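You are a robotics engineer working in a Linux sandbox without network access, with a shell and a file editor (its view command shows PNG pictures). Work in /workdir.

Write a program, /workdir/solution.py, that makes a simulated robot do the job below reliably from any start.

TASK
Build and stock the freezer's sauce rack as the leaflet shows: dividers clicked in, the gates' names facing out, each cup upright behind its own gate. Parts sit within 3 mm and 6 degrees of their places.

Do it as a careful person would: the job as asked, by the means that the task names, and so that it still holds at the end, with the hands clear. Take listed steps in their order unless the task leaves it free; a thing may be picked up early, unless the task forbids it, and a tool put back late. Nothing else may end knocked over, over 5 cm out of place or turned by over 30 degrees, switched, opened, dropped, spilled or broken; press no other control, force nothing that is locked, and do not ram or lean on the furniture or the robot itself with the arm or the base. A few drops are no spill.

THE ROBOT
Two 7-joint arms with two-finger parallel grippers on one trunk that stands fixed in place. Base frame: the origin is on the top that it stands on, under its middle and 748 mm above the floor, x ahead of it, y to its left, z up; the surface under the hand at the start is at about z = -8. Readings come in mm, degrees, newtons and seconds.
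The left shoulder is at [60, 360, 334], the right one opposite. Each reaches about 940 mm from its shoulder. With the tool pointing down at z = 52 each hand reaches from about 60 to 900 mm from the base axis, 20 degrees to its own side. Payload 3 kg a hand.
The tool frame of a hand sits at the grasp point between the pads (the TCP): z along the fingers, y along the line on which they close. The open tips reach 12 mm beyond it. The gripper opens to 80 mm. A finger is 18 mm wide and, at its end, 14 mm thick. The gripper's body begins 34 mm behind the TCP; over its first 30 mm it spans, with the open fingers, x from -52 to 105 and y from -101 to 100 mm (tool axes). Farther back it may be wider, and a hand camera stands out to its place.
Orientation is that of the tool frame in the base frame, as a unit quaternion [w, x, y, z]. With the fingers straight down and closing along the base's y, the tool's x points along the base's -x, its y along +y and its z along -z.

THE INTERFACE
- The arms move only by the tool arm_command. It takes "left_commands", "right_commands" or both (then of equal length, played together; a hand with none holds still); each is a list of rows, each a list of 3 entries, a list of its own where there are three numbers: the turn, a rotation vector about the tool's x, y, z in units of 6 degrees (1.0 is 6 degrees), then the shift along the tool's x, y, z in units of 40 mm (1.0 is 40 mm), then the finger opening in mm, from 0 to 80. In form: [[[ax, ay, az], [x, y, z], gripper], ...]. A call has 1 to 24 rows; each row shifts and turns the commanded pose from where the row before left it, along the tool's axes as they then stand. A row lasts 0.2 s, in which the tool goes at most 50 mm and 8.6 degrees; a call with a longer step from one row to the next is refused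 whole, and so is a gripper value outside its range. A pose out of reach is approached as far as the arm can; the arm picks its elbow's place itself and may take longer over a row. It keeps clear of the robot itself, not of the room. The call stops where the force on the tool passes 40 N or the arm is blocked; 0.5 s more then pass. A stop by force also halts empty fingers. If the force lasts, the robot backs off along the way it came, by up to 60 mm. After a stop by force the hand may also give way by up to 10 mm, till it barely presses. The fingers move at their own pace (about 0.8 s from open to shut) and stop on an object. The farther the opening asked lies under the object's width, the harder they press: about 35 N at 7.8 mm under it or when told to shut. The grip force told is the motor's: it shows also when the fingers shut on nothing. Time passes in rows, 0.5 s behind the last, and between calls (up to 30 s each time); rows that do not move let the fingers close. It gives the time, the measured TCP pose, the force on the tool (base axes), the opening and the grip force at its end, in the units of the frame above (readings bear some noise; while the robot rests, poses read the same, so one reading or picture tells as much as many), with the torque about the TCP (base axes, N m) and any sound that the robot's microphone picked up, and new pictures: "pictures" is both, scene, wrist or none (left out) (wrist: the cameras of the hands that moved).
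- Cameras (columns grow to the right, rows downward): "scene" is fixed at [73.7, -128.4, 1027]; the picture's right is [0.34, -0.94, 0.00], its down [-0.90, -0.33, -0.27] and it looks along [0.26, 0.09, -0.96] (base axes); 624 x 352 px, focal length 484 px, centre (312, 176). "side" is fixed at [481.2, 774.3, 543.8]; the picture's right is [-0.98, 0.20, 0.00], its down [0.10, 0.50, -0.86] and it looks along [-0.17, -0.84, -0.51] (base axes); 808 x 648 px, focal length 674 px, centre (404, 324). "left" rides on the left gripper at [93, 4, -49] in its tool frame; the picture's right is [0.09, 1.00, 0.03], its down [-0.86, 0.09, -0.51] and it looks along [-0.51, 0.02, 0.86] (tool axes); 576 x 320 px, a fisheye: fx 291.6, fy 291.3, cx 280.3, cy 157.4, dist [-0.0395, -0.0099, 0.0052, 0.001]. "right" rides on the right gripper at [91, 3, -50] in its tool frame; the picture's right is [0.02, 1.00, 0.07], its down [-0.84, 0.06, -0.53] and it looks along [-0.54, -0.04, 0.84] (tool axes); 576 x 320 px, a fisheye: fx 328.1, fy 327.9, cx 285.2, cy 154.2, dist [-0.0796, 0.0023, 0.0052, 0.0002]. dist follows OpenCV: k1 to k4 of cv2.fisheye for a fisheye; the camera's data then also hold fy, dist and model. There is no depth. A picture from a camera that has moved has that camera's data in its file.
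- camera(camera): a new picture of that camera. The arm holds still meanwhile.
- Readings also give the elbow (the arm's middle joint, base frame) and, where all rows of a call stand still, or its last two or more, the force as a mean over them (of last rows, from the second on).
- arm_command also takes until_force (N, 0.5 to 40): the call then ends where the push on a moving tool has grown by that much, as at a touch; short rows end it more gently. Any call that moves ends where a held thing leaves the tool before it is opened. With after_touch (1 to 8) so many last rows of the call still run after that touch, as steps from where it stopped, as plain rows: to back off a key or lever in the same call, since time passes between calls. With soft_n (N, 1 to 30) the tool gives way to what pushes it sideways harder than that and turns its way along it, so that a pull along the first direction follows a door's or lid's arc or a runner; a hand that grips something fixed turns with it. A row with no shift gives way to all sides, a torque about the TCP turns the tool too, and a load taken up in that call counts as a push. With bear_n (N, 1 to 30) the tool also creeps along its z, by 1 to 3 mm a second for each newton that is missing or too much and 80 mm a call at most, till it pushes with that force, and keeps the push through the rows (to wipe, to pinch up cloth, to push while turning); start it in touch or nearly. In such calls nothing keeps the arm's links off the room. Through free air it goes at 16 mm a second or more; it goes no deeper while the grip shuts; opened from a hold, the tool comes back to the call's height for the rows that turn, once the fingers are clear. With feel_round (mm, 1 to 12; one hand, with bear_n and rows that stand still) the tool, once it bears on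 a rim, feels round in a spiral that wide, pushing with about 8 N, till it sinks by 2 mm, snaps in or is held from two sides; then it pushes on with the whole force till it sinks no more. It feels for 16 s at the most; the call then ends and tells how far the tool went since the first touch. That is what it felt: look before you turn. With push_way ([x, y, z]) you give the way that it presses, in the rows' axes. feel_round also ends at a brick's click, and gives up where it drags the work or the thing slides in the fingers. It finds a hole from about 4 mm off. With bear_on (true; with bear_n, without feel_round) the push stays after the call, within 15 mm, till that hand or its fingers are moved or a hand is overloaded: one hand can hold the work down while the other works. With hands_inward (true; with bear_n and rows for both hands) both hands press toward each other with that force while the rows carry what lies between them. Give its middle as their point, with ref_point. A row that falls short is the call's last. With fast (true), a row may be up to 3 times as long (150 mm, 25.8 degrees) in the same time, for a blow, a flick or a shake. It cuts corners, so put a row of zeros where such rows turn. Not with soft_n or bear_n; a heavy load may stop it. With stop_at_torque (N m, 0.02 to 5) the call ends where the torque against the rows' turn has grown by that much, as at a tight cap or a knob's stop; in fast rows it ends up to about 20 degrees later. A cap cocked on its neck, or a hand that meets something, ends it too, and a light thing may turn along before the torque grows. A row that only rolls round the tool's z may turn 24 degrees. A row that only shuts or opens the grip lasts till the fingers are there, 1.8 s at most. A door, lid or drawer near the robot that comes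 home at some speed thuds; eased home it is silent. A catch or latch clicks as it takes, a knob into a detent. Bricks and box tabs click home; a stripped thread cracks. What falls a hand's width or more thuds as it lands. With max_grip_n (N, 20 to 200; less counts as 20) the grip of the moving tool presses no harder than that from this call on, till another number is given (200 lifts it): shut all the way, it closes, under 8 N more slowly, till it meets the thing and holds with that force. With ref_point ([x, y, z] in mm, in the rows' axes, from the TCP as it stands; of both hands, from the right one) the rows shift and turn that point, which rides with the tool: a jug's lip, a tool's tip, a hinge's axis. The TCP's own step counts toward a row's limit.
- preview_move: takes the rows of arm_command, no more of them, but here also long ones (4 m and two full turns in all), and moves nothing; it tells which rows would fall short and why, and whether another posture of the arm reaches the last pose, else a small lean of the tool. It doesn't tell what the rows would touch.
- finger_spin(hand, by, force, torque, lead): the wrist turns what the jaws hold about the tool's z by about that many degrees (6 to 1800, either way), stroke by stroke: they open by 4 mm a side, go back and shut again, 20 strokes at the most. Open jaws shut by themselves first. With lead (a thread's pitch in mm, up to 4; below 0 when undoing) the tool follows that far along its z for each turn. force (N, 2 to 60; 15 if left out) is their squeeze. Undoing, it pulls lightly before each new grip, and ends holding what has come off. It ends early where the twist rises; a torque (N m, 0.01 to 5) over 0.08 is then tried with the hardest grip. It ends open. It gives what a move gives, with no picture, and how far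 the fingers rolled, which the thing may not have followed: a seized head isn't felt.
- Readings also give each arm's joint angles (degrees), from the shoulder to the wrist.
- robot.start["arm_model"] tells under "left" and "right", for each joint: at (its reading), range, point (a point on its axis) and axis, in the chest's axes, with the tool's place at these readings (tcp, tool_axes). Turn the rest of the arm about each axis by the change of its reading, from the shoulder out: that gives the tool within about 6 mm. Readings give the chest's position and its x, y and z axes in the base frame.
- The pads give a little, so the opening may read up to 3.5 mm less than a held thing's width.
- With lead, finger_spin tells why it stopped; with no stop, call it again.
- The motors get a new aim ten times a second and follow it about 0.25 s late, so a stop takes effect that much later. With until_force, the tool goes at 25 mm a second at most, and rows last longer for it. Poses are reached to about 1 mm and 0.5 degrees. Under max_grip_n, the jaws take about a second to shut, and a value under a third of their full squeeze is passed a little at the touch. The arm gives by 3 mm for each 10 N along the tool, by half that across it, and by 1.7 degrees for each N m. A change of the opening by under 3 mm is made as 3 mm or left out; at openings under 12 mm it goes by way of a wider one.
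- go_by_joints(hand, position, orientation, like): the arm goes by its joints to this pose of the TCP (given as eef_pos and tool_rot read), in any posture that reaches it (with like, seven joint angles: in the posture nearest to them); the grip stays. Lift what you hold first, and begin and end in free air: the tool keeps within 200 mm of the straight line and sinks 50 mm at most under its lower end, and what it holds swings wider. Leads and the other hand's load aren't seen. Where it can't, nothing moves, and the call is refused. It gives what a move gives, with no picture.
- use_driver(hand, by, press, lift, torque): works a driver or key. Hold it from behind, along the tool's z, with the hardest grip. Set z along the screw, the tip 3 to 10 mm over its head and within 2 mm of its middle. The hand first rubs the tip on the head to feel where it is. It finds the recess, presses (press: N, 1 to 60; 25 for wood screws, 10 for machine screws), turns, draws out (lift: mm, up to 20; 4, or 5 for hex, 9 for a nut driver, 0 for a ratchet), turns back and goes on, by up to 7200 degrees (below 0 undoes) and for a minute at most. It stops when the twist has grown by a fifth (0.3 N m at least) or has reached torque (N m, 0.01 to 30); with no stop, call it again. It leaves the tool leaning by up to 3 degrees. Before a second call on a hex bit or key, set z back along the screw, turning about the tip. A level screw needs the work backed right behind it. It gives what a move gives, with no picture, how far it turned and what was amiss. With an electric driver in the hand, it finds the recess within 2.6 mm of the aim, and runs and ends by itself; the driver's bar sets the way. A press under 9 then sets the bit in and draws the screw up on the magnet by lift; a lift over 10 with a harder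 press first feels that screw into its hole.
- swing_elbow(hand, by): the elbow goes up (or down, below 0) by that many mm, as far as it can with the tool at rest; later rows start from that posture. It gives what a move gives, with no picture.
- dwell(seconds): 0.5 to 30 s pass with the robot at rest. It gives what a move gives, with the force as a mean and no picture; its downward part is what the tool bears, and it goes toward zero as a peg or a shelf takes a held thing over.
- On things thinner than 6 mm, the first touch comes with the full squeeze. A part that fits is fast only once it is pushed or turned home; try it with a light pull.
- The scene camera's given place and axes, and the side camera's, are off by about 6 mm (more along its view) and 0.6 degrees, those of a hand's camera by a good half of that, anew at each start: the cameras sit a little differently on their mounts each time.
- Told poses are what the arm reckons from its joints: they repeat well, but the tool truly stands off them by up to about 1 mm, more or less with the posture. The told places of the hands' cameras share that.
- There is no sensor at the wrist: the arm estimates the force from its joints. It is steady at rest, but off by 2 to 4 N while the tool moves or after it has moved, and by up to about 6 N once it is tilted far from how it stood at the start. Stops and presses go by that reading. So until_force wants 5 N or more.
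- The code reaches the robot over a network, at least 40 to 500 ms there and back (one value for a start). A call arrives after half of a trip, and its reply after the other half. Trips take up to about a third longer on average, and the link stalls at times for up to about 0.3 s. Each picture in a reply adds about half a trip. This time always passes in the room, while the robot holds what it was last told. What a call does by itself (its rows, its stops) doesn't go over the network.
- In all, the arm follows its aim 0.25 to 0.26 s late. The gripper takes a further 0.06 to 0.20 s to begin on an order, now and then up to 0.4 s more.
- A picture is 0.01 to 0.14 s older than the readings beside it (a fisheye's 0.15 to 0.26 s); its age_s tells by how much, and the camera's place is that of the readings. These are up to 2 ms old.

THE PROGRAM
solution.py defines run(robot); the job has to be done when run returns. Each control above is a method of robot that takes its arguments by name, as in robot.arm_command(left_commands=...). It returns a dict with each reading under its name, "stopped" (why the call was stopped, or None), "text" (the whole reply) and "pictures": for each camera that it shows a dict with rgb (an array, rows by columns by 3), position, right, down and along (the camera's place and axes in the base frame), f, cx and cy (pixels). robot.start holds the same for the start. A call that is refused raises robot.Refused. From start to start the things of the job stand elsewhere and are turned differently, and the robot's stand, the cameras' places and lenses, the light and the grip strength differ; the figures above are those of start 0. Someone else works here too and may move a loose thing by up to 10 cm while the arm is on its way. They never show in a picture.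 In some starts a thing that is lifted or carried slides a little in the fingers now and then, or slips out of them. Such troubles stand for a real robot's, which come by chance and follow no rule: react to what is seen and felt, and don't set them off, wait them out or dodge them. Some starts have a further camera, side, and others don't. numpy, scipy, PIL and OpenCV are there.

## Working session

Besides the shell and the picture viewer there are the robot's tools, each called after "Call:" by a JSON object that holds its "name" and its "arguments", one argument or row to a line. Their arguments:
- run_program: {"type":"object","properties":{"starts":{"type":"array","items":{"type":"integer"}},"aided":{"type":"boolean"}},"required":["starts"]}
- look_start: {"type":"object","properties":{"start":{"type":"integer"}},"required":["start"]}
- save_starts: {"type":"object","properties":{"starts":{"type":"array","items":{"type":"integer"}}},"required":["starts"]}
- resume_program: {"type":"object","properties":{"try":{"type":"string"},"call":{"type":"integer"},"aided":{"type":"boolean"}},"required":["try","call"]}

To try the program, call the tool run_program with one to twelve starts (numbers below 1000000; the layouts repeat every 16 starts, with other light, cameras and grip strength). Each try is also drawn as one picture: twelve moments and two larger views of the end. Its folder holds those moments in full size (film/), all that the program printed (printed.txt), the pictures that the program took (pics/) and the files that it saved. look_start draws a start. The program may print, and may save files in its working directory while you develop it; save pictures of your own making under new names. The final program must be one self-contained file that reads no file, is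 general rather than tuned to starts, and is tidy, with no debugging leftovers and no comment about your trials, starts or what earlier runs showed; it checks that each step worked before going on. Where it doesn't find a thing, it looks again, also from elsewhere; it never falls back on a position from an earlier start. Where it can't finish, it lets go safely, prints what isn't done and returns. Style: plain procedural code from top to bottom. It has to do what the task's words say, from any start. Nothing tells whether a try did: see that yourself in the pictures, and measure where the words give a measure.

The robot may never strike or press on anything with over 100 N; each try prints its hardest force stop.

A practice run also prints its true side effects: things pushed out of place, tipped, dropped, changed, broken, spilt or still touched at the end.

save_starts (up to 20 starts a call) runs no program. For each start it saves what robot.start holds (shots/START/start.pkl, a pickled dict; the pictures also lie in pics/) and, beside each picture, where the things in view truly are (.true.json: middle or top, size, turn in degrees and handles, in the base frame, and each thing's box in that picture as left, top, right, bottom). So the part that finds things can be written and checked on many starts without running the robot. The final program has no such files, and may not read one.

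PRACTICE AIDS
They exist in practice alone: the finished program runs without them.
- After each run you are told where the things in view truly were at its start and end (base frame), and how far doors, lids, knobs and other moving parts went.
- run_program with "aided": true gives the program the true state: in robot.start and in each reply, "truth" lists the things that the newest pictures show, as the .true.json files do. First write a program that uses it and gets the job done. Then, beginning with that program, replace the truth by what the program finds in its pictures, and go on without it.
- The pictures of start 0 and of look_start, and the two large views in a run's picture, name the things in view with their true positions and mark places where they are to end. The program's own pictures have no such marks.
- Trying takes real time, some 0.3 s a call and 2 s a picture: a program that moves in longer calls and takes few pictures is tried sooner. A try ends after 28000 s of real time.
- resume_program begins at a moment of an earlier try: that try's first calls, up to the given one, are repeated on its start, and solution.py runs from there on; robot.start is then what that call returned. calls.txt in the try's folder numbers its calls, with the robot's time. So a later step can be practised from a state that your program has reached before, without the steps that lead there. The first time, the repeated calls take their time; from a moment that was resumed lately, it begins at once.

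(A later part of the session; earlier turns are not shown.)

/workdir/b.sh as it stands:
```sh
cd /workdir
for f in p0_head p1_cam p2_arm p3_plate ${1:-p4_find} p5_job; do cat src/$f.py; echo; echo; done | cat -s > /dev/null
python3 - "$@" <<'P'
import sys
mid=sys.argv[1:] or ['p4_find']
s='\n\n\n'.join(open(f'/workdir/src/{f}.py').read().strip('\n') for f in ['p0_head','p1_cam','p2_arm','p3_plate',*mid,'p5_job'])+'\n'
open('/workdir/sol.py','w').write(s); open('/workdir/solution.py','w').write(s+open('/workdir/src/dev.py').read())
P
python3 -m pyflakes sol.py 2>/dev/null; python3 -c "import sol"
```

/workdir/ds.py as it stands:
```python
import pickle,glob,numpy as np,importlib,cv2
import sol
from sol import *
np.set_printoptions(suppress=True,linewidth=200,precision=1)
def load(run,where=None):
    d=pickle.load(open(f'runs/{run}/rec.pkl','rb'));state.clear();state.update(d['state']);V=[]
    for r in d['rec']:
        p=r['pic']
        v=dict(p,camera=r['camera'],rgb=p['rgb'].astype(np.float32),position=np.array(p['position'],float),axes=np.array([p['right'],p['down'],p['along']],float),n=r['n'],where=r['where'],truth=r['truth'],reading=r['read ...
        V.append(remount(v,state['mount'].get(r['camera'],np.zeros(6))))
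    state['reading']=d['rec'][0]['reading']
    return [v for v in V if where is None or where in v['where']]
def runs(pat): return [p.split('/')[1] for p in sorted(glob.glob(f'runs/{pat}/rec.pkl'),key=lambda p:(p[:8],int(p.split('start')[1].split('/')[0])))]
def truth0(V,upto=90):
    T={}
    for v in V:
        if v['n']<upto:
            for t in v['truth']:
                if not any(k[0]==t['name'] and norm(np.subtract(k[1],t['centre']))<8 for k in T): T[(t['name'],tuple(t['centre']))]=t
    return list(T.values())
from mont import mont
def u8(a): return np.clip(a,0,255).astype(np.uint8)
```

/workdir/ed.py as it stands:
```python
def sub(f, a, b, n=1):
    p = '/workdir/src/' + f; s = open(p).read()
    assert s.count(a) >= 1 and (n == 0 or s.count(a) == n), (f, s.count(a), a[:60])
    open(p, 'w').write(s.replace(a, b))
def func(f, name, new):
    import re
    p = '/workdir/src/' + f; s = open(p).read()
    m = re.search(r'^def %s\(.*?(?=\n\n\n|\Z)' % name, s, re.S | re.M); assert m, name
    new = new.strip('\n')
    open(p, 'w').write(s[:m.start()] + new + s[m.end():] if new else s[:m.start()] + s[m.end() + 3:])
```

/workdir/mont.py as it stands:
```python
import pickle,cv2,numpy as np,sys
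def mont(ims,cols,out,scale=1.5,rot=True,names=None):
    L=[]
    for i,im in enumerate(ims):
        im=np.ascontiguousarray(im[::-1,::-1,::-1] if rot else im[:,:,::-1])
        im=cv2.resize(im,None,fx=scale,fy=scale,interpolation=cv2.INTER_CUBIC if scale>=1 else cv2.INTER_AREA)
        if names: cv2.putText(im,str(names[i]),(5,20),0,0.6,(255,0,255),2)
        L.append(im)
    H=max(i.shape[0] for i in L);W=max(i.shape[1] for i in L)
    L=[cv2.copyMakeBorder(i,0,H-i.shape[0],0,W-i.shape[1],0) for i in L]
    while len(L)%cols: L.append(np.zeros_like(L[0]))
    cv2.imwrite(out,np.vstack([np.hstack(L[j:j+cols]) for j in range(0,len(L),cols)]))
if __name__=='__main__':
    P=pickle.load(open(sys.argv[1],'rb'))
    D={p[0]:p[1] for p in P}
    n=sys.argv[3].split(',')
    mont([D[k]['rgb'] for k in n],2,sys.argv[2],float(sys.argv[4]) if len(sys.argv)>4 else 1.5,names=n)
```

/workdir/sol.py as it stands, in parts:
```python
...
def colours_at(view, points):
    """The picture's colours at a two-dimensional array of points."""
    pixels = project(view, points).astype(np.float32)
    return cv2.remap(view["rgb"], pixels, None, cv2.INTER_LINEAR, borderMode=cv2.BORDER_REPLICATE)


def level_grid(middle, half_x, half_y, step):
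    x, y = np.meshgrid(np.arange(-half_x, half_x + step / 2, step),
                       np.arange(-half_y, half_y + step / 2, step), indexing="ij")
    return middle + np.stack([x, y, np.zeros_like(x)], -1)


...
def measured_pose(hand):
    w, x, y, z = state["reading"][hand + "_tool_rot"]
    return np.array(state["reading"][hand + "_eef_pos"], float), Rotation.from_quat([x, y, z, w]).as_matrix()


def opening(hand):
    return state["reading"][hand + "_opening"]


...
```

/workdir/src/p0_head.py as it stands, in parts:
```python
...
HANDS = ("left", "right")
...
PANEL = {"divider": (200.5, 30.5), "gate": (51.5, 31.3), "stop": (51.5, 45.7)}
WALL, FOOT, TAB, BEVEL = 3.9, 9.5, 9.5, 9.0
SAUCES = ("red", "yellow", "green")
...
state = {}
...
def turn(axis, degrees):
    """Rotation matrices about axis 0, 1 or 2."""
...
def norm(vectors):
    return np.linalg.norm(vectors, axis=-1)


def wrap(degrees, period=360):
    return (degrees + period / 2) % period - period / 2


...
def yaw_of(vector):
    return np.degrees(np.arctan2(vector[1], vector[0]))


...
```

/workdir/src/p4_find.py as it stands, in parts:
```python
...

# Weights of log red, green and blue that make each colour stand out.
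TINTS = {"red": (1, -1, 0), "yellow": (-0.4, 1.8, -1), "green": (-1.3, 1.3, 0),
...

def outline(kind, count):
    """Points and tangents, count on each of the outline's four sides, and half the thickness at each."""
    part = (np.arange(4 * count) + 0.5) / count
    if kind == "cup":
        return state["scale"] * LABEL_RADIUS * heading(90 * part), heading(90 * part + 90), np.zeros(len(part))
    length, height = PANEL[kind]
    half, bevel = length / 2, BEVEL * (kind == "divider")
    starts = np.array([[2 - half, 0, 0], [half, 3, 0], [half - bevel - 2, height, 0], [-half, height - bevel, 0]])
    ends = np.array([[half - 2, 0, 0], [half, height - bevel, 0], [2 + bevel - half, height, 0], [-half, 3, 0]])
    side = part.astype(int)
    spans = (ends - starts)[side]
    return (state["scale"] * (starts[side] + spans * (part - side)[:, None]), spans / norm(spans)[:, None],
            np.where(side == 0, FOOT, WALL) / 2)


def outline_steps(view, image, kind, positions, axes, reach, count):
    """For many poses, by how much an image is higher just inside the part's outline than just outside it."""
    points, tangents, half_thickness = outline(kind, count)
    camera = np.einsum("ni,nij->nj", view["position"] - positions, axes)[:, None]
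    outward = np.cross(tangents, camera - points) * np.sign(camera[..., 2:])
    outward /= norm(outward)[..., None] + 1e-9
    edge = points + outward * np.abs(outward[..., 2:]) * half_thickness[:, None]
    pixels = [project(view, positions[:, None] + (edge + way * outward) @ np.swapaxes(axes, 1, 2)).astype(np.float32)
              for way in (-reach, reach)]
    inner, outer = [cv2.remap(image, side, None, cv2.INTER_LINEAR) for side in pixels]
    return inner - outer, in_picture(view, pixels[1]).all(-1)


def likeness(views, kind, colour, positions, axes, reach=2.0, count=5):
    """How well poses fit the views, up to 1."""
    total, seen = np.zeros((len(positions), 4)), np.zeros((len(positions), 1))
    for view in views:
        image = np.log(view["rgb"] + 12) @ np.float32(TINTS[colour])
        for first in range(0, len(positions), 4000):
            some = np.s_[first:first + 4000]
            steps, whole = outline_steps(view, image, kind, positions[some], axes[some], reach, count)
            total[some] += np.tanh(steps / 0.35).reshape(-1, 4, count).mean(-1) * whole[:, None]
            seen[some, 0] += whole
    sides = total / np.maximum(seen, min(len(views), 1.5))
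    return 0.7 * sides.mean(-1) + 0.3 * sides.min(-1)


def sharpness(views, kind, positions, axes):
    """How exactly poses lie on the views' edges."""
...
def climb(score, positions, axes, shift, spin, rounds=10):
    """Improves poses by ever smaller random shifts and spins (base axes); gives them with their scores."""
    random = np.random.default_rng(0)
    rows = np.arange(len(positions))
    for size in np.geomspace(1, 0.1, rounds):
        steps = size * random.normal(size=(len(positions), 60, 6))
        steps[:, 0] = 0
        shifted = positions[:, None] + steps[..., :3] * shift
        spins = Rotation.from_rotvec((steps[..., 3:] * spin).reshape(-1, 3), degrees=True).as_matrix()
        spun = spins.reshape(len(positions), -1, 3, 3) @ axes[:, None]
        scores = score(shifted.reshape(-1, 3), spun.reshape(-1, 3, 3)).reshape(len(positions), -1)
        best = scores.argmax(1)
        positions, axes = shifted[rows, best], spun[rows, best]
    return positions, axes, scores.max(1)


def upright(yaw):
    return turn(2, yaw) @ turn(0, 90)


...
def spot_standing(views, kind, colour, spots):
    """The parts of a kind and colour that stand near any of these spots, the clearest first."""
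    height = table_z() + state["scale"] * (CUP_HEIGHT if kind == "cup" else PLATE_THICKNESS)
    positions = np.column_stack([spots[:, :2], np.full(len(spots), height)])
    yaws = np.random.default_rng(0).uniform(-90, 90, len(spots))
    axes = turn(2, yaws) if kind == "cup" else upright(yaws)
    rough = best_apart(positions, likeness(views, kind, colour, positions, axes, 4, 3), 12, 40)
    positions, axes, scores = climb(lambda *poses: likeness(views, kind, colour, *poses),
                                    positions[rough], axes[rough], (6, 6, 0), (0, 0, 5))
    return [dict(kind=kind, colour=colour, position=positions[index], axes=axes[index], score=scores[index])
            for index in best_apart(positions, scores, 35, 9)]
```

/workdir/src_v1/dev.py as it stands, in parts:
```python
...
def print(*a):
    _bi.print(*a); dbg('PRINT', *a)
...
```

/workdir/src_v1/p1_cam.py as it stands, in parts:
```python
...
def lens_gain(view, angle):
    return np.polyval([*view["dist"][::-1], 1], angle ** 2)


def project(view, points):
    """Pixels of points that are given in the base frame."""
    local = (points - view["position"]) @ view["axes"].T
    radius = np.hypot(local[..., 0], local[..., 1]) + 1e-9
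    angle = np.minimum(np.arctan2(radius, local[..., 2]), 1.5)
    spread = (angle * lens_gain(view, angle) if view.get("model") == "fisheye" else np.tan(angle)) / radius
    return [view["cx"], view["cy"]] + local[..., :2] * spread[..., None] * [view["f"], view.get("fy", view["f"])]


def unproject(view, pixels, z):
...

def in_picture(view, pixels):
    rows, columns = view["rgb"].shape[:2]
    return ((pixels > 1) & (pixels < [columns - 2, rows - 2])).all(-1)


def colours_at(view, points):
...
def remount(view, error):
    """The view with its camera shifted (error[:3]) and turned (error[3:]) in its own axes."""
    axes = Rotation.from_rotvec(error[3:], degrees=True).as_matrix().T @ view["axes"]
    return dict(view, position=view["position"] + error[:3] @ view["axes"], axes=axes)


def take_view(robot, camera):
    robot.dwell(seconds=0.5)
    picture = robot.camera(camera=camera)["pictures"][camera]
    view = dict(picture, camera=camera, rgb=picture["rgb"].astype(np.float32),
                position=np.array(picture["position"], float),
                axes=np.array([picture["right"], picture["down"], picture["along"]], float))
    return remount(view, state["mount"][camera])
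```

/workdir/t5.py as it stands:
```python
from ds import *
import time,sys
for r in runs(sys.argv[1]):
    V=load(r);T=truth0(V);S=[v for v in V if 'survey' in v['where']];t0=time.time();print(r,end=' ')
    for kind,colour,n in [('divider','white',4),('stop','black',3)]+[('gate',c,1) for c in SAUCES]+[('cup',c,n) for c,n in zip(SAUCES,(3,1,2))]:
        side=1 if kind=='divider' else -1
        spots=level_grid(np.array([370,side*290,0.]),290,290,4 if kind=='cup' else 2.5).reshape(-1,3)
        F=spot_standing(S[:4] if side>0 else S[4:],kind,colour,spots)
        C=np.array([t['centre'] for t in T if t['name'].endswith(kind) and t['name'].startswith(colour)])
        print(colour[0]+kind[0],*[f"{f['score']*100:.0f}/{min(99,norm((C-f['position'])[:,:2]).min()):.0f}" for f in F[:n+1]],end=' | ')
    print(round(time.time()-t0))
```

```bash
cd /workdir; python3 - <<'E'
from ed import *
s=open('src/p4_find.py').read()
a=s.index('# Weights of log');b=s.index('def outline(')
s=s[:a]+'''# How strongly a pixel has a colour: the least of these weighted sums of its log red, green and blue.
TINTS = {"red": [(1, -1, 0)], "yellow": [(1.8, 0, -1.4), (-0.4, 2.2, -1.4)], "green": [(-1.5, 1.5, 0)],
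         "black": [(-0.8, 0, 0), (0, -0.8, 0)], "white": [(-0.6, 0, 1.5)]}


'''+s[b:]
s=s.replace('np.log(view["rgb"] + 12) @ np.float32(TINTS[colour])','(np.log(view["rgb"] + 12) @ np.float32(TINTS[colour]).T).min(-1)')
open('src/p4_find.py','w').write(s)
E
./b.sh p3b_leaflet p4_find aided_find; sed -i "s/^    for kind,colour,n in \(.*\):$/    for kind,colour,n in [k for k in \1 if len(sys.argv)<3 or k[1] in sys.argv[2]]:/" t5.py; python3 t5.py '010*' yellow,black; python3 - <<'E'
from ds import *
ims=[];N=[]
for r,s in (('010_start4',0),('010_start7',0),('010_start3',4),('010_start9',4)):
    for v in load(r,'survey')[s:s+4]: ims.append(u8(v['rgb']));N.append(r[9:])
mont(ims,4,'v/a.png',0.8,names=N)
E
```

```text
010_start1 bs 90/0 89/2 79/1 43/99 | yg 87/0 43/99 | yc 80/1 35/99 | 3
010_start2 bs 98/2 98/2 95/1 50/99 | yg 72/1 38/99 | yc 67/0 36/99 | 3
010_start3 bs 96/1 96/1 89/1 42/99 | yg 60/2 35/99 | yc 85/1 31/99 | 3
010_start4 bs 98/1 97/1 97/1 44/99 | yg 81/1 41/99 | yc 92/0 33/99 | 3
010_start6 bs 92/1 91/1 88/2 43/78 | yg 85/1 36/99 | yc 75/3 37/99 | 3
010_start7 bs 99/1 99/1 91/1 55/59 | yg 86/0 46/99 | yc 87/3 35/99 | 3
010_start8 bs 98/1 97/0 91/1 43/99 | yg 81/2 46/99 | yc 89/2 29/84 | 3
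010_start9 bs 98/1 95/1 95/1 46/99 | yg 63/1 50/99 | yc 79/3 34/99 | 3
010_start12 bs 97/1 95/1 92/1 46/76 | yg 90/2 41/99 | yc 83/1 30/99 | 3
010_start13 bs 98/1 97/1 96/0 44/99 | yg 89/1 41/99 | yc 82/3 33/99 | 3
```

View /workdir/v/a.png

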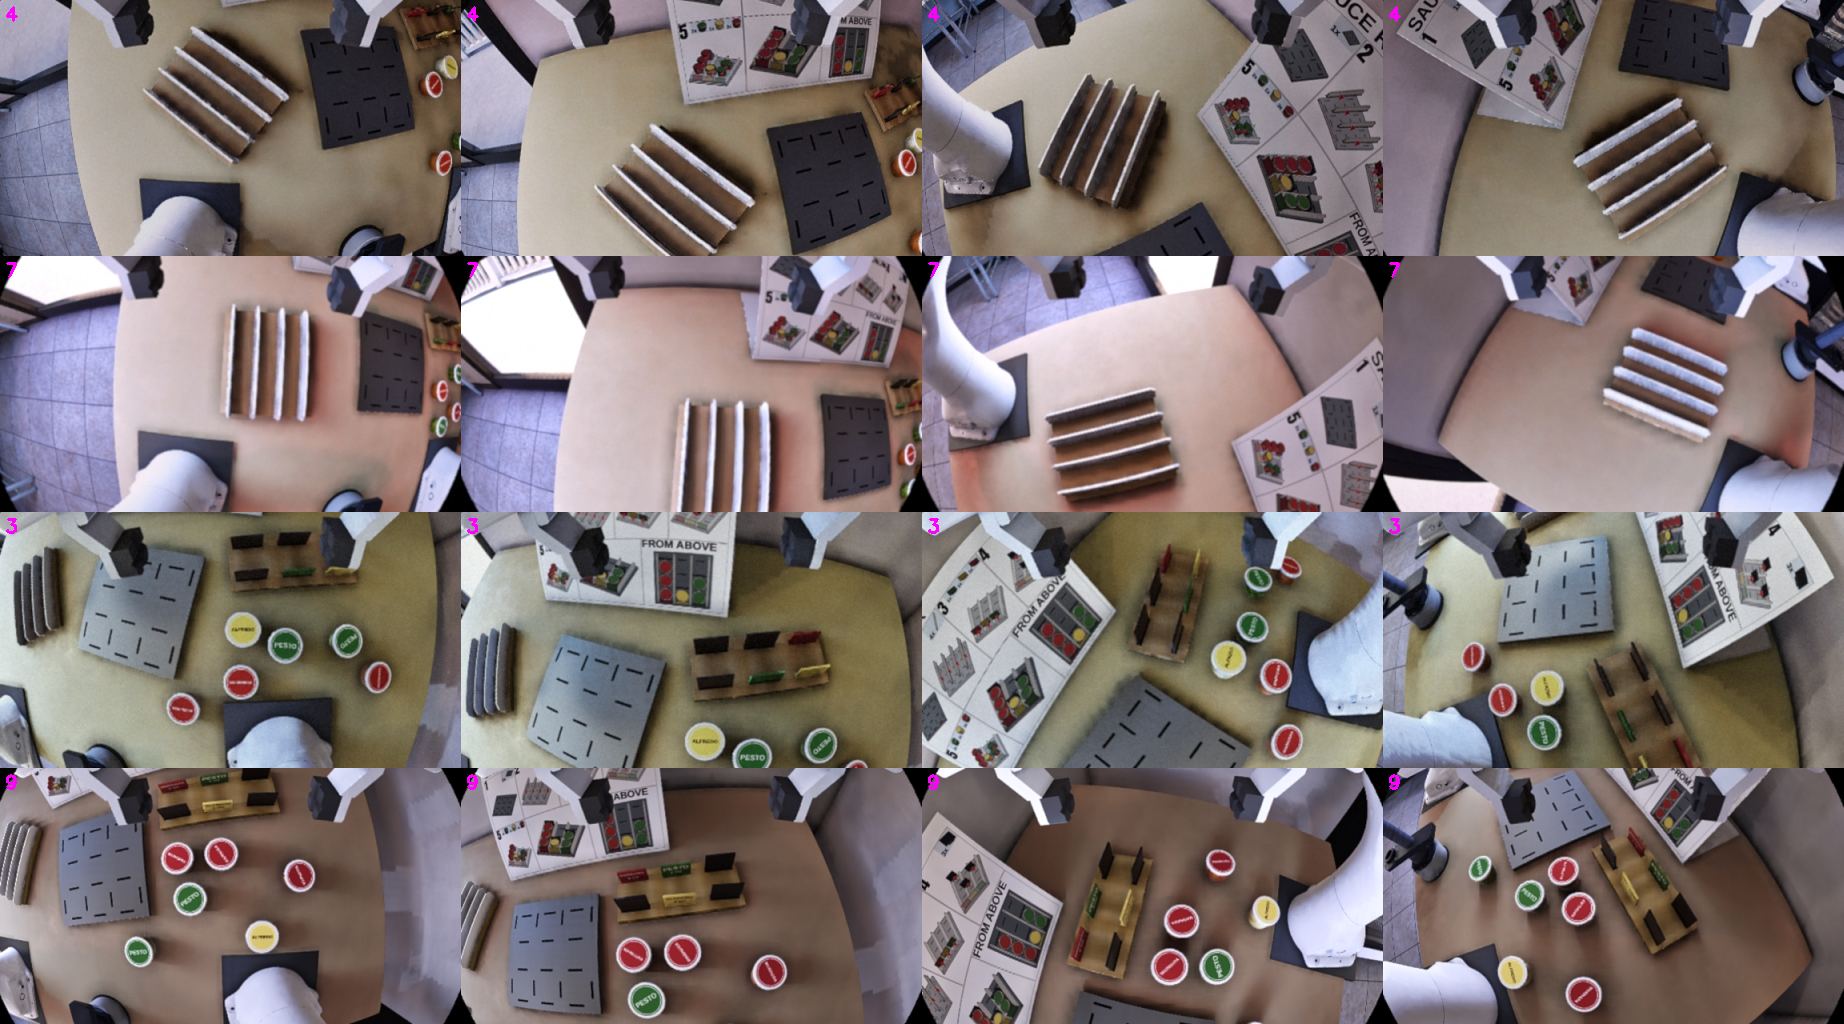

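```bash
cd /workdir; python3 - <<'E'
from ed import *
func('p1_cam.py','in_picture','''
def in_picture(view, pixels):
    """Which pixels lie in the picture and not on the fingers."""
    return cv2.remap(view["clear"], pixels.astype(np.float32), None, cv2.INTER_NEAREST) > 0
''')
func('p1_cam.py','take_view','''
def as_view(hand, picture):
    view = remount(dict(picture, camera=hand, rgb=picture["rgb"].astype(np.float32),
                        position=np.array(picture["position"], float),
                        axes=np.array([picture["right"], picture["down"], picture["along"]], float),
                        clear=np.ones(picture["rgb"].shape[:2], np.uint8)), state["mount"][hand])
    position, axes = measured_pose(hand)
    for side in (1, -1):
        for out, ahead in ((7, 3), (16, -14)):
            finger = project(view, position + axes @ [0, side * (opening(hand) / 2 + out), ahead])
            cv2.circle(view["clear"], finger.astype(int).tolist(), 45, 0, -1)
    return view


def take_view(robot, hand):
    robot.dwell(seconds=0.5)
    return as_view(hand, robot.camera(camera=hand)["pictures"][hand])
''')
func('p1_cam.py','project','''
def project(view, points):
    """Pixels of points that are given in the base frame."""
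    local = (points - view["position"]) @ view["axes"].T
    radius = np.hypot(local[..., 0], local[..., 1]) + 1e-9
    angle = np.minimum(np.arctan2(radius, local[..., 2]), 1.5)
    spread = (angle * lens_gain(view, angle) if view.get("model") == "fisheye" else np.tan(angle)) / radius
    return [view["cx"], view["cy"]] + local[..., :2] * spread[..., None] * [view["f"], view.get("fy", view["f"])]
''')
sub('p4_find.py','''    return 0.7 * sides.mean(-1) + 0.3 * sides.min(-1)''','''    if kind == "divider":
        return sides @ [0.25, 0.15, 0.45, 0.15]
    return 0.7 * sides.mean(-1) + 0.3 * sides.min(-1)''')
sub('p4_find.py','(base axes)','in their own axes')
sub('p4_find.py','steps[..., :3] * shift','(steps[..., :3] * shift) @ np.swapaxes(axes, 1, 2)')
sub('p4_find.py','spins.reshape(len(positions), -1, 3, 3) @ axes[:, None]','axes[:, None] @ spins.reshape(len(positions), -1, 3, 3)')
sub('p4_find.py','''12, 40)
    positions, axes, scores = climb(lambda *poses: likeness(views, kind, colour, *poses),
                                    positions[rough], axes[rough], (6, 6, 0), (0, 0, 5))''','''15, 60)
    positions, axes = positions[rough], axes[rough]
    shift, spin = ((5, 5, 0), 0) if kind == "cup" else ((PANEL[kind][0] / 7, 0, 4), (0, 5, 0))
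    for _ in range(2):
        positions, axes, scores = climb(lambda *poses: likeness(views, kind, colour, *poses),
                                        positions, axes, shift, spin, 6)''')
s=open('ds.py').read()
a=s.index("        v=dict(p,camera");b=s.index("    state['reading']=d")
s=s[:a]+'''        state['reading']=r['reading']
        v=as_view(r['camera'],p) if r['camera'] in HANDS else dict(p,camera=r['camera'],rgb=p['rgb'].astype(np.float32),position=np.array(p['position'],float),axes=np.array([p['right'],p['down'],p['along']],float))
        V.append(dict(v,n=r['n'],where=r['where'],truth=r['truth'],reading=r['reading']))
'''+s[b:]
open('ds.py','w').write(s)
E
./b.sh p3b_leaflet p4_find aided_find;  python3 t5.py '010*'
```

```text
010_start1 wd 96/2 95/1 95/1 81/1 51/99 | bs 92/1 90/0 89/1 44/99 | rg 78/1 36/99 | yg 87/0 49/99 | gg 75/1 61/99 | rc 81/1 80/1 80/1 25/99 | yc 80/1 32/99 | gc 70/2 63/1 24/99 | 10
010_start2 wd 91/1 87/2 84/2 66/4 64/49 | bs 98/2 98/2 98/1 50/99 | rg 93/1 34/99 | yg 72/2 38/99 | gg 87/1 39/99 | rc 84/1 83/1 82/2 29/99 | yc 67/0 35/99 | gc 76/1 68/1 25/99 | 9
010_start3 wd 97/1 96/1 90/1 75/1 59/45 | bs 96/1 95/1 89/1 46/99 | rg 86/1 49/99 | yg 68/2 42/99 | gg 87/1 54/99 | rc 86/1 86/1 61/1 27/99 | yc 85/1 26/92 | gc 76/0 69/1 22/99 | 9
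010_start4 wd 95/2 92/1 88/2 71/8 64/63 | bs 99/0 98/1 97/0 63/99 | rg 97/1 42/99 | yg 81/1 55/99 | gg 90/1 46/98 | rc 89/1 89/0 86/0 26/99 | yc 92/0 37/99 | gc 83/1 83/1 26/99 | 9
010_start6 wd 97/0 86/1 86/1 68/49 58/1 | bs 92/1 88/2 87/0 43/78 | rg 92/1 35/99 | yg 85/1 51/99 | gg 95/1 60/78 | rc 88/1 87/1 87/1 35/99 | yc 75/3 36/99 | gc 77/0 74/0 30/99 | 9
010_start7 wd 97/1 95/1 89/1 70/2 48/99 | bs 99/1 99/0 96/1 60/99 | rg 96/0 39/99 | yg 86/0 47/99 | gg 89/0 50/99 | rc 87/1 84/1 84/0 24/99 | yc 87/3 34/99 | gc 79/0 78/0 32/99 | 8
010_start8 wd 97/2 89/3 84/2 72/2 50/93 | bs 98/1 97/0 97/0 47/99 | rg 94/1 41/99 | yg 81/2 46/99 | gg 84/2 39/99 | rc 85/0 84/1 83/0 30/99 | yc 89/2 28/82 | gc 74/1 72/1 23/99 | 9
010_start9 wd 95/1 93/1 90/1 72/2 55/95 | bs 98/1 95/1 93/1 64/99 | rg 90/1 44/84 | yg 63/1 50/99 | gg 83/2 43/99 | rc 85/1 84/1 84/1 23/99 | yc 79/3 29/99 | gc 72/1 70/1 28/87 | 8
010_start12 wd 94/2 91/1 90/2 70/2 62/60 | bs 97/1 95/1 95/1 46/76 | rg 93/0 41/99 | yg 90/2 46/99 | gg 82/1 51/99 | rc 89/0 87/1 86/0 26/99 | yc 83/0 29/99 | gc 76/1 76/0 27/99 | 9
010_start13 wd 92/1 90/1 86/1 67/1 53/99 | bs 98/1 97/1 96/0 48/99 | rg 86/1 42/99 | yg 89/1 46/99 | gg 81/1 50/99 | rc 84/0 83/1 81/1 25/99 | yc 82/3 33/99 | gc 74/1 74/0 25/99 | 9
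```

```bash
cd /workdir; python3 - <<'E'
from ed import *
sub('p4_find.py','return sides @ [0.25, 0.15, 0.45, 0.15]','return sides @ [0.15, 0.15, 0.35, 0.15] + 0.2 * sides[:, ::2].min(-1)')
sub('p4_find.py','min(len(views), 1.5)','min(len(views), 2)')
open('src/p4_find.py','a').write('''

def sharpen(views, part):
    """The standing part with its pose fitted closely to the edges in these views."""
    shift, spin = ((1, 1, 0), 0) if part["kind"] == "cup" else ((1.5, 0.5, 0.7), (0, 150 / PANEL[part["kind"]][0] / 2, 0))
    positions, axes, _ = climb(lambda *poses: sharpness(views, part["kind"], *poses),
                               part["position"][None], part["axes"][None], shift, spin, 12)
    return dict(part, position=positions[0], axes=axes[0])
''')
E
./b.sh p3b_leaflet p4_find aided_find; cat > t6.py <<'E'
from ds import *
import time,sys
E={}
for r in runs(sys.argv[1]):
    V=load(r);T=truth0(V);S=[v for v in V if v['where']=='look<find_panels'];t0=time.time();print(r,end=' ')
    for kind,colour,n in [('divider','white',4),('stop','black',3)]+[('gate',c,1) for c in SAUCES]:
        C=[t for t in T if t['name'].endswith(kind) and t['name'].startswith(colour)];P=np.array([t['centre'] for t in C])
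        spots=level_grid(P.mean(0),150,150,1.5).reshape(-1,3)
        W=[v for v in S if v['camera']==('left' if kind=='divider' else 'right')]
        if kind=='divider': W=W[:2]
        F=spot_standing(W,kind,colour,spots);print(colour[0]+kind[0],len(W),*[f"{f['score']*100:.0f}" for f in F[:n+1]],end=' | ')
        for f in F[:n]:
            t=C[norm((P-f['position'])[:,:2]).argmin()];yaw=wrap(t['yaw']-90*(kind=='divider'),180)
            for lab,g in (('like',f),('sharp',sharpen(W,f))):
                e=(g['position']-[*t['centre'][:2],state['origin'][2]])@turn(2,yaw)
                E.setdefault((kind,lab),[]).append([*e,wrap(yaw_of(g['axes'][:,0])-yaw,180)])
    print(round(time.time()-t0))
np.set_printoptions(precision=2)
for k,e in E.items(): e=np.array(e);print(k,'mean',e.mean(0),'sd',e.std(0),'max',np.abs(e).max(0))
E
python3 t6.py '010*'
```

```text
010_start1 wd 2 100 97 94 68 63 | bs 3 97 95 77 41 | rg 3 68 18 | yg 3 88 23 | gg 3 83 55 | 5
010_start2 wd 2 99 96 81 65 40 | bs 3 99 98 94 42 | rg 3 98 20 | yg 3 83 31 | gg 3 95 23 | 4
010_start3 wd 2 93 87 81 54 34 | bs 3 98 98 97 49 | rg 3 91 19 | yg 3 82 32 | gg 3 96 46 | 4
010_start4 wd 2 99 96 78 73 61 | bs 3 98 96 86 42 | rg 3 92 23 | yg 3 89 56 | gg 3 97 57 | 4
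010_start6 wd 2 99 94 86 64 63 | bs 3 96 92 87 52 | rg 3 93 19 | yg 3 90 32 | gg 3 87 32 | 4
010_start7 wd 2 97 92 91 70 64 | bs 3 99 99 98 55 | rg 3 98 19 | yg 3 88 29 | gg 3 91 43 | 4
010_start8 wd 2 79 79 55 54 47 | bs 3 98 97 90 49 | rg 3 93 20 | yg 3 83 33 | gg 3 78 43 | 4
010_start9 wd 2 92 89 87 67 60 | bs 3 97 91 89 53 | rg 3 93 26 | yg 3 73 42 | gg 3 96 39 | 4
010_start12 wd 2 97 94 89 49 48 | bs 3 97 95 89 49 | rg 3 96 22 | yg 3 91 32 | gg 3 95 32 | 4
010_start13 wd 2 89 85 84 63 61 | bs 3 98 98 96 49 | rg 3 93 31 | yg 3 96 26 | gg 3 85 53 | 4
('divider', 'like') mean [ 2.29  0.58 -0.    0.09] sd [22.08  0.79  0.    0.65] max [93.72  2.11  0.    2.54]
('divider', 'sharp') mean [ 1.45  0.26  0.27 -0.03] sd [21.51  0.78  0.8   0.29] max [95.54  4.1   2.27  0.7 ]
('stop', 'like') mean [-0.17  0.16 -0.   -0.13] sd [0.67 0.62 0.   1.4 ] max [1.77 1.18 0.   3.47]
('stop', 'sharp') mean [-0.08  0.07  0.09  0.05] sd [0.41 0.45 0.29 0.44] max [0.91 0.77 0.59 0.91]
('gate', 'like') mean [-0.32  0.03 -0.    0.07] sd [0.57 0.47 0.   0.81] max [1.97 1.04 0.   2.23]
('gate', 'sharp') mean [ 0.01  0.13  0.46 -0.01] sd [0.63 0.41 0.35 0.55] max [1.64 0.93 1.61 1.11]
```

```bash
cd /workdir; cat > t7.py <<'E'
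from ds import *
import time,sys
E=[]
for r in runs(sys.argv[1]):
    V=load(r);T=truth0(V);W=[v for v in V if v['where']=='look<find_panels' and v['camera']=='left'];S=[v for v in V if 'survey' in v['where']][:4]
    C=[t for t in T if 'div' in t['name']];P=np.array([t['centre'] for t in C])
    f=spot_standing(S,'divider','white',level_grid(P.mean(0),150,150,2.5).reshape(-1,3))[0]
    f=sharpen(W,f)
    row=f['position']+np.arange(-3,4)[:,None]*43.8*state['scale']*f['axes'][:,2]
    sc=likeness(W+S,'divider','white',row,np.array([f['axes']]*7))
    k=np.convolve(sc,np.ones(4),'valid').argmax()
    print(r,(sc*100).astype(int),'pitch %.2f'%(norm(P[:,None]-P).max()/3/state['scale']),end=' ')
    for WW in (W,W[:2]):
      ee=[]
      for p in row[k:k+4]:
        g=sharpen(WW,dict(f,position=p));t=C[norm((P-p)[:,:2]).argmin()];yaw=wrap(t['yaw']-90,180)
        e=(g['position']-[*t['centre'][:2],state['origin'][2]])@turn(2,yaw);ee.append([*e,wrap(yaw_of(g['axes'][:,0])-yaw,180)])
      E.append(ee);print(np.array(ee)[:,0],end='')
    print(np.array(E[-2])[:,1])
np.set_printoptions(precision=2);E=np.array(E)
for e in (E[::2],E[1::2]): print(e.mean((0,1)),e.std((0,1)),np.abs(e).max((0,1)),np.median(e[...,0],1))
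E
python3 t7.py '010*'
```

```text
010_start1 [82 94 94 95 -4 -3  2] pitch 44.14 [ 0.3 -0.3  0.1 -0.3][-0.1 -0.1  0.1  0.4][-0.2  0.5  0.   0.7]
010_start2 [47 80 89 93  1 -4  3] pitch 43.70 [-0.7 -0.1  0.2 -0.4][-0.7 -0.1  0.2 -0.4][ 0.3 -0.3 -0.1 -0.5]
010_start3 [59 82 90 90 -2  0  0] pitch 44.25 [ 0.2 -0.4 -0.3 -1.2][ 0.3 -0.4 -0.4 -1.3][-0.6 -0.2 -0.2  1. ]
010_start4 [52 68 89 94  9  0  4] pitch 43.93 [ 0.6 -0.2  0.7 -0.1][ 0.4 -0.2  0.6 -0.1][0.7 0.6 0.5 0.4]
010_start6 [51 83 84 97  0  0  2] pitch 43.99 [-0.5  0.4  0.2 -0.1][-0.5  0.4  0.3 -0.1][0.1 0.3 0.3 0.2]
010_start7 [ 63  88  92  96  -8   0 -28] pitch 43.75 [ 0.8  0.2 -0.1  0.4][ 0.7  0.4 -0.1  0.4][-0.1 -0.3 -0.4 -0.5]
010_start8 [ 75  79  82  87   6   0 -18] pitch 43.96 [1.6 0.7 0.5 1.1][1.6 0.6 0.3 0.3][-0.1  0.   0.   0.2]
010_start9 [73 88 91 95  3 -1  1] pitch 44.13 [-0.1  0.4  0.6  0.2][-0.1  0.4  0.7 -1.2][-0.1  0.4 -0.1  0.3]
010_start12 [71 87 89 94  4  2  2] pitch 43.80 [0.4 0.5 1.  0.5][0.4 0.6 0.9 0.5][0.7 1.  0.1 0.3]
010_start13 [  0  60  85  90  85   4 -10] pitch 43.89 [-0.6  0.2  0.6 -5.7][0.9 0.3 0.7 0.1][2.6 0.3 0.8 0.8]
[ 0.04  0.24  0.18 -0.11] [1.06 0.56 0.75 0.29] [5.68 2.61 2.8  0.91] [-0.05 -0.27 -0.31  0.25  0.07  0.34  0.89  0.29  0.52 -0.22]
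[ 0.16  0.21  0.21 -0.11] [0.55 0.61 0.67 0.31] [1.59 2.66 2.26 0.89] [ 0.03 -0.27 -0.41  0.17  0.05  0.43  0.45  0.14  0.52  0.47]
```

```bash
cd /workdir; cat >> src/p4_find.py <<'E'


def lettering(view, gate):
    """How much print the view shows on the face of a gate that is turned toward it."""
    facing = np.sign((view["position"] - gate["position"]) @ gate["axes"][:, 2])
    face = state["scale"] * level_grid(np.array([0, 17, facing * WALL / 2]), 21, 9, 0.5)
    grey = np.log(colours_at(view, gate["position"] + face @ gate["axes"].T).mean(-1) + 12)
    strokes = cv2.GaussianBlur(grey, None, 2, sigmaY=0.8) - cv2.GaussianBlur(grey, None, 2, sigmaY=8)
    return strokes.std()
E
./b.sh p3b_leaflet p4_find aided_find; cat > t8.py <<'E'
from ds import *
import time,sys
ims=[]
for r in runs(sys.argv[1]):
    V=load(r);T=truth0(V);W=[v for v in V if v['where']=='look<find_panels' and v['camera']=='right'];print(r,end=' ');row=[]
    for c in SAUCES:
        t=[t for t in T if t['name'].startswith(c) and 'gate' in t['name']][0]
        g=sharpen(W,dict(kind='gate',colour=c,position=np.array([*t['centre'][:2],state['origin'][2]]),axes=upright(t['yaw'])))
        for v in sorted([W[0],W[2]],key=lambda v:-(v['position']-g['position'])@g['axes'][:,2]):
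            d=v['position']-g['position'];a=np.degrees(np.arcsin(d@g['axes'][:,2]/norm(d)))
            print(f"{a:+.0f}:{lettering(v,g)*1000:.0f}",end=' ')
            row.append(u8(colours_at(v,g['position']+state['scale']*level_grid(np.array([0,16,np.sign(a)*2]),30,18,.5)@g['axes'].T)).transpose(1,0,2)[::-1])
        print('|',end=' ')
    print();ims.append(np.hstack(row))
mont(ims,2,'v/a.png',1.1,rot=False)
E
python3 t8.py '0[01][09]*'
```

```text
009_start0 +16:94 -40:10 | +28:127 -27:14 | +16:161 -38:15 | 
009_start5 +21:104 -28:18 | +28:99 -21:12 | +32:228 -16:20 | 
009_start12 +29:91 -30:13 | +18:64 -38:9 | +41:207 -18:19 | 
010_start1 +16:96 -40:9 | +28:67 -27:18 | +39:158 -14:20 | 
010_start2 +29:129 -28:20 | +38:111 -15:24 | +27:193 -27:28 | 
010_start3 +16:70 -33:34 | +27:101 -21:23 | +29:206 -22:35 | 
010_start4 +15:83 -38:17 | +28:122 -29:13 | +36:238 -16:18 | 
010_start6 +41:158 -17:20 | +28:118 -27:17 | +30:244 -29:26 | 
010_start7 +29:117 -29:10 | +16:61 -38:9 | +28:223 -27:17 | 
010_start8 +28:95 -28:17 | +27:104 -29:12 | +39:229 -16:30 | 
010_start9 +39:113 -15:10 | +29:127 -29:8 | +40:243 -16:13 | 
010_start12 +29:94 -30:12 | +18:63 -38:12 | +41:217 -18:19 | 
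010_start13 +41:116 -17:33 | +16:45 -39:14 | +38:172 -17:34 | 
```

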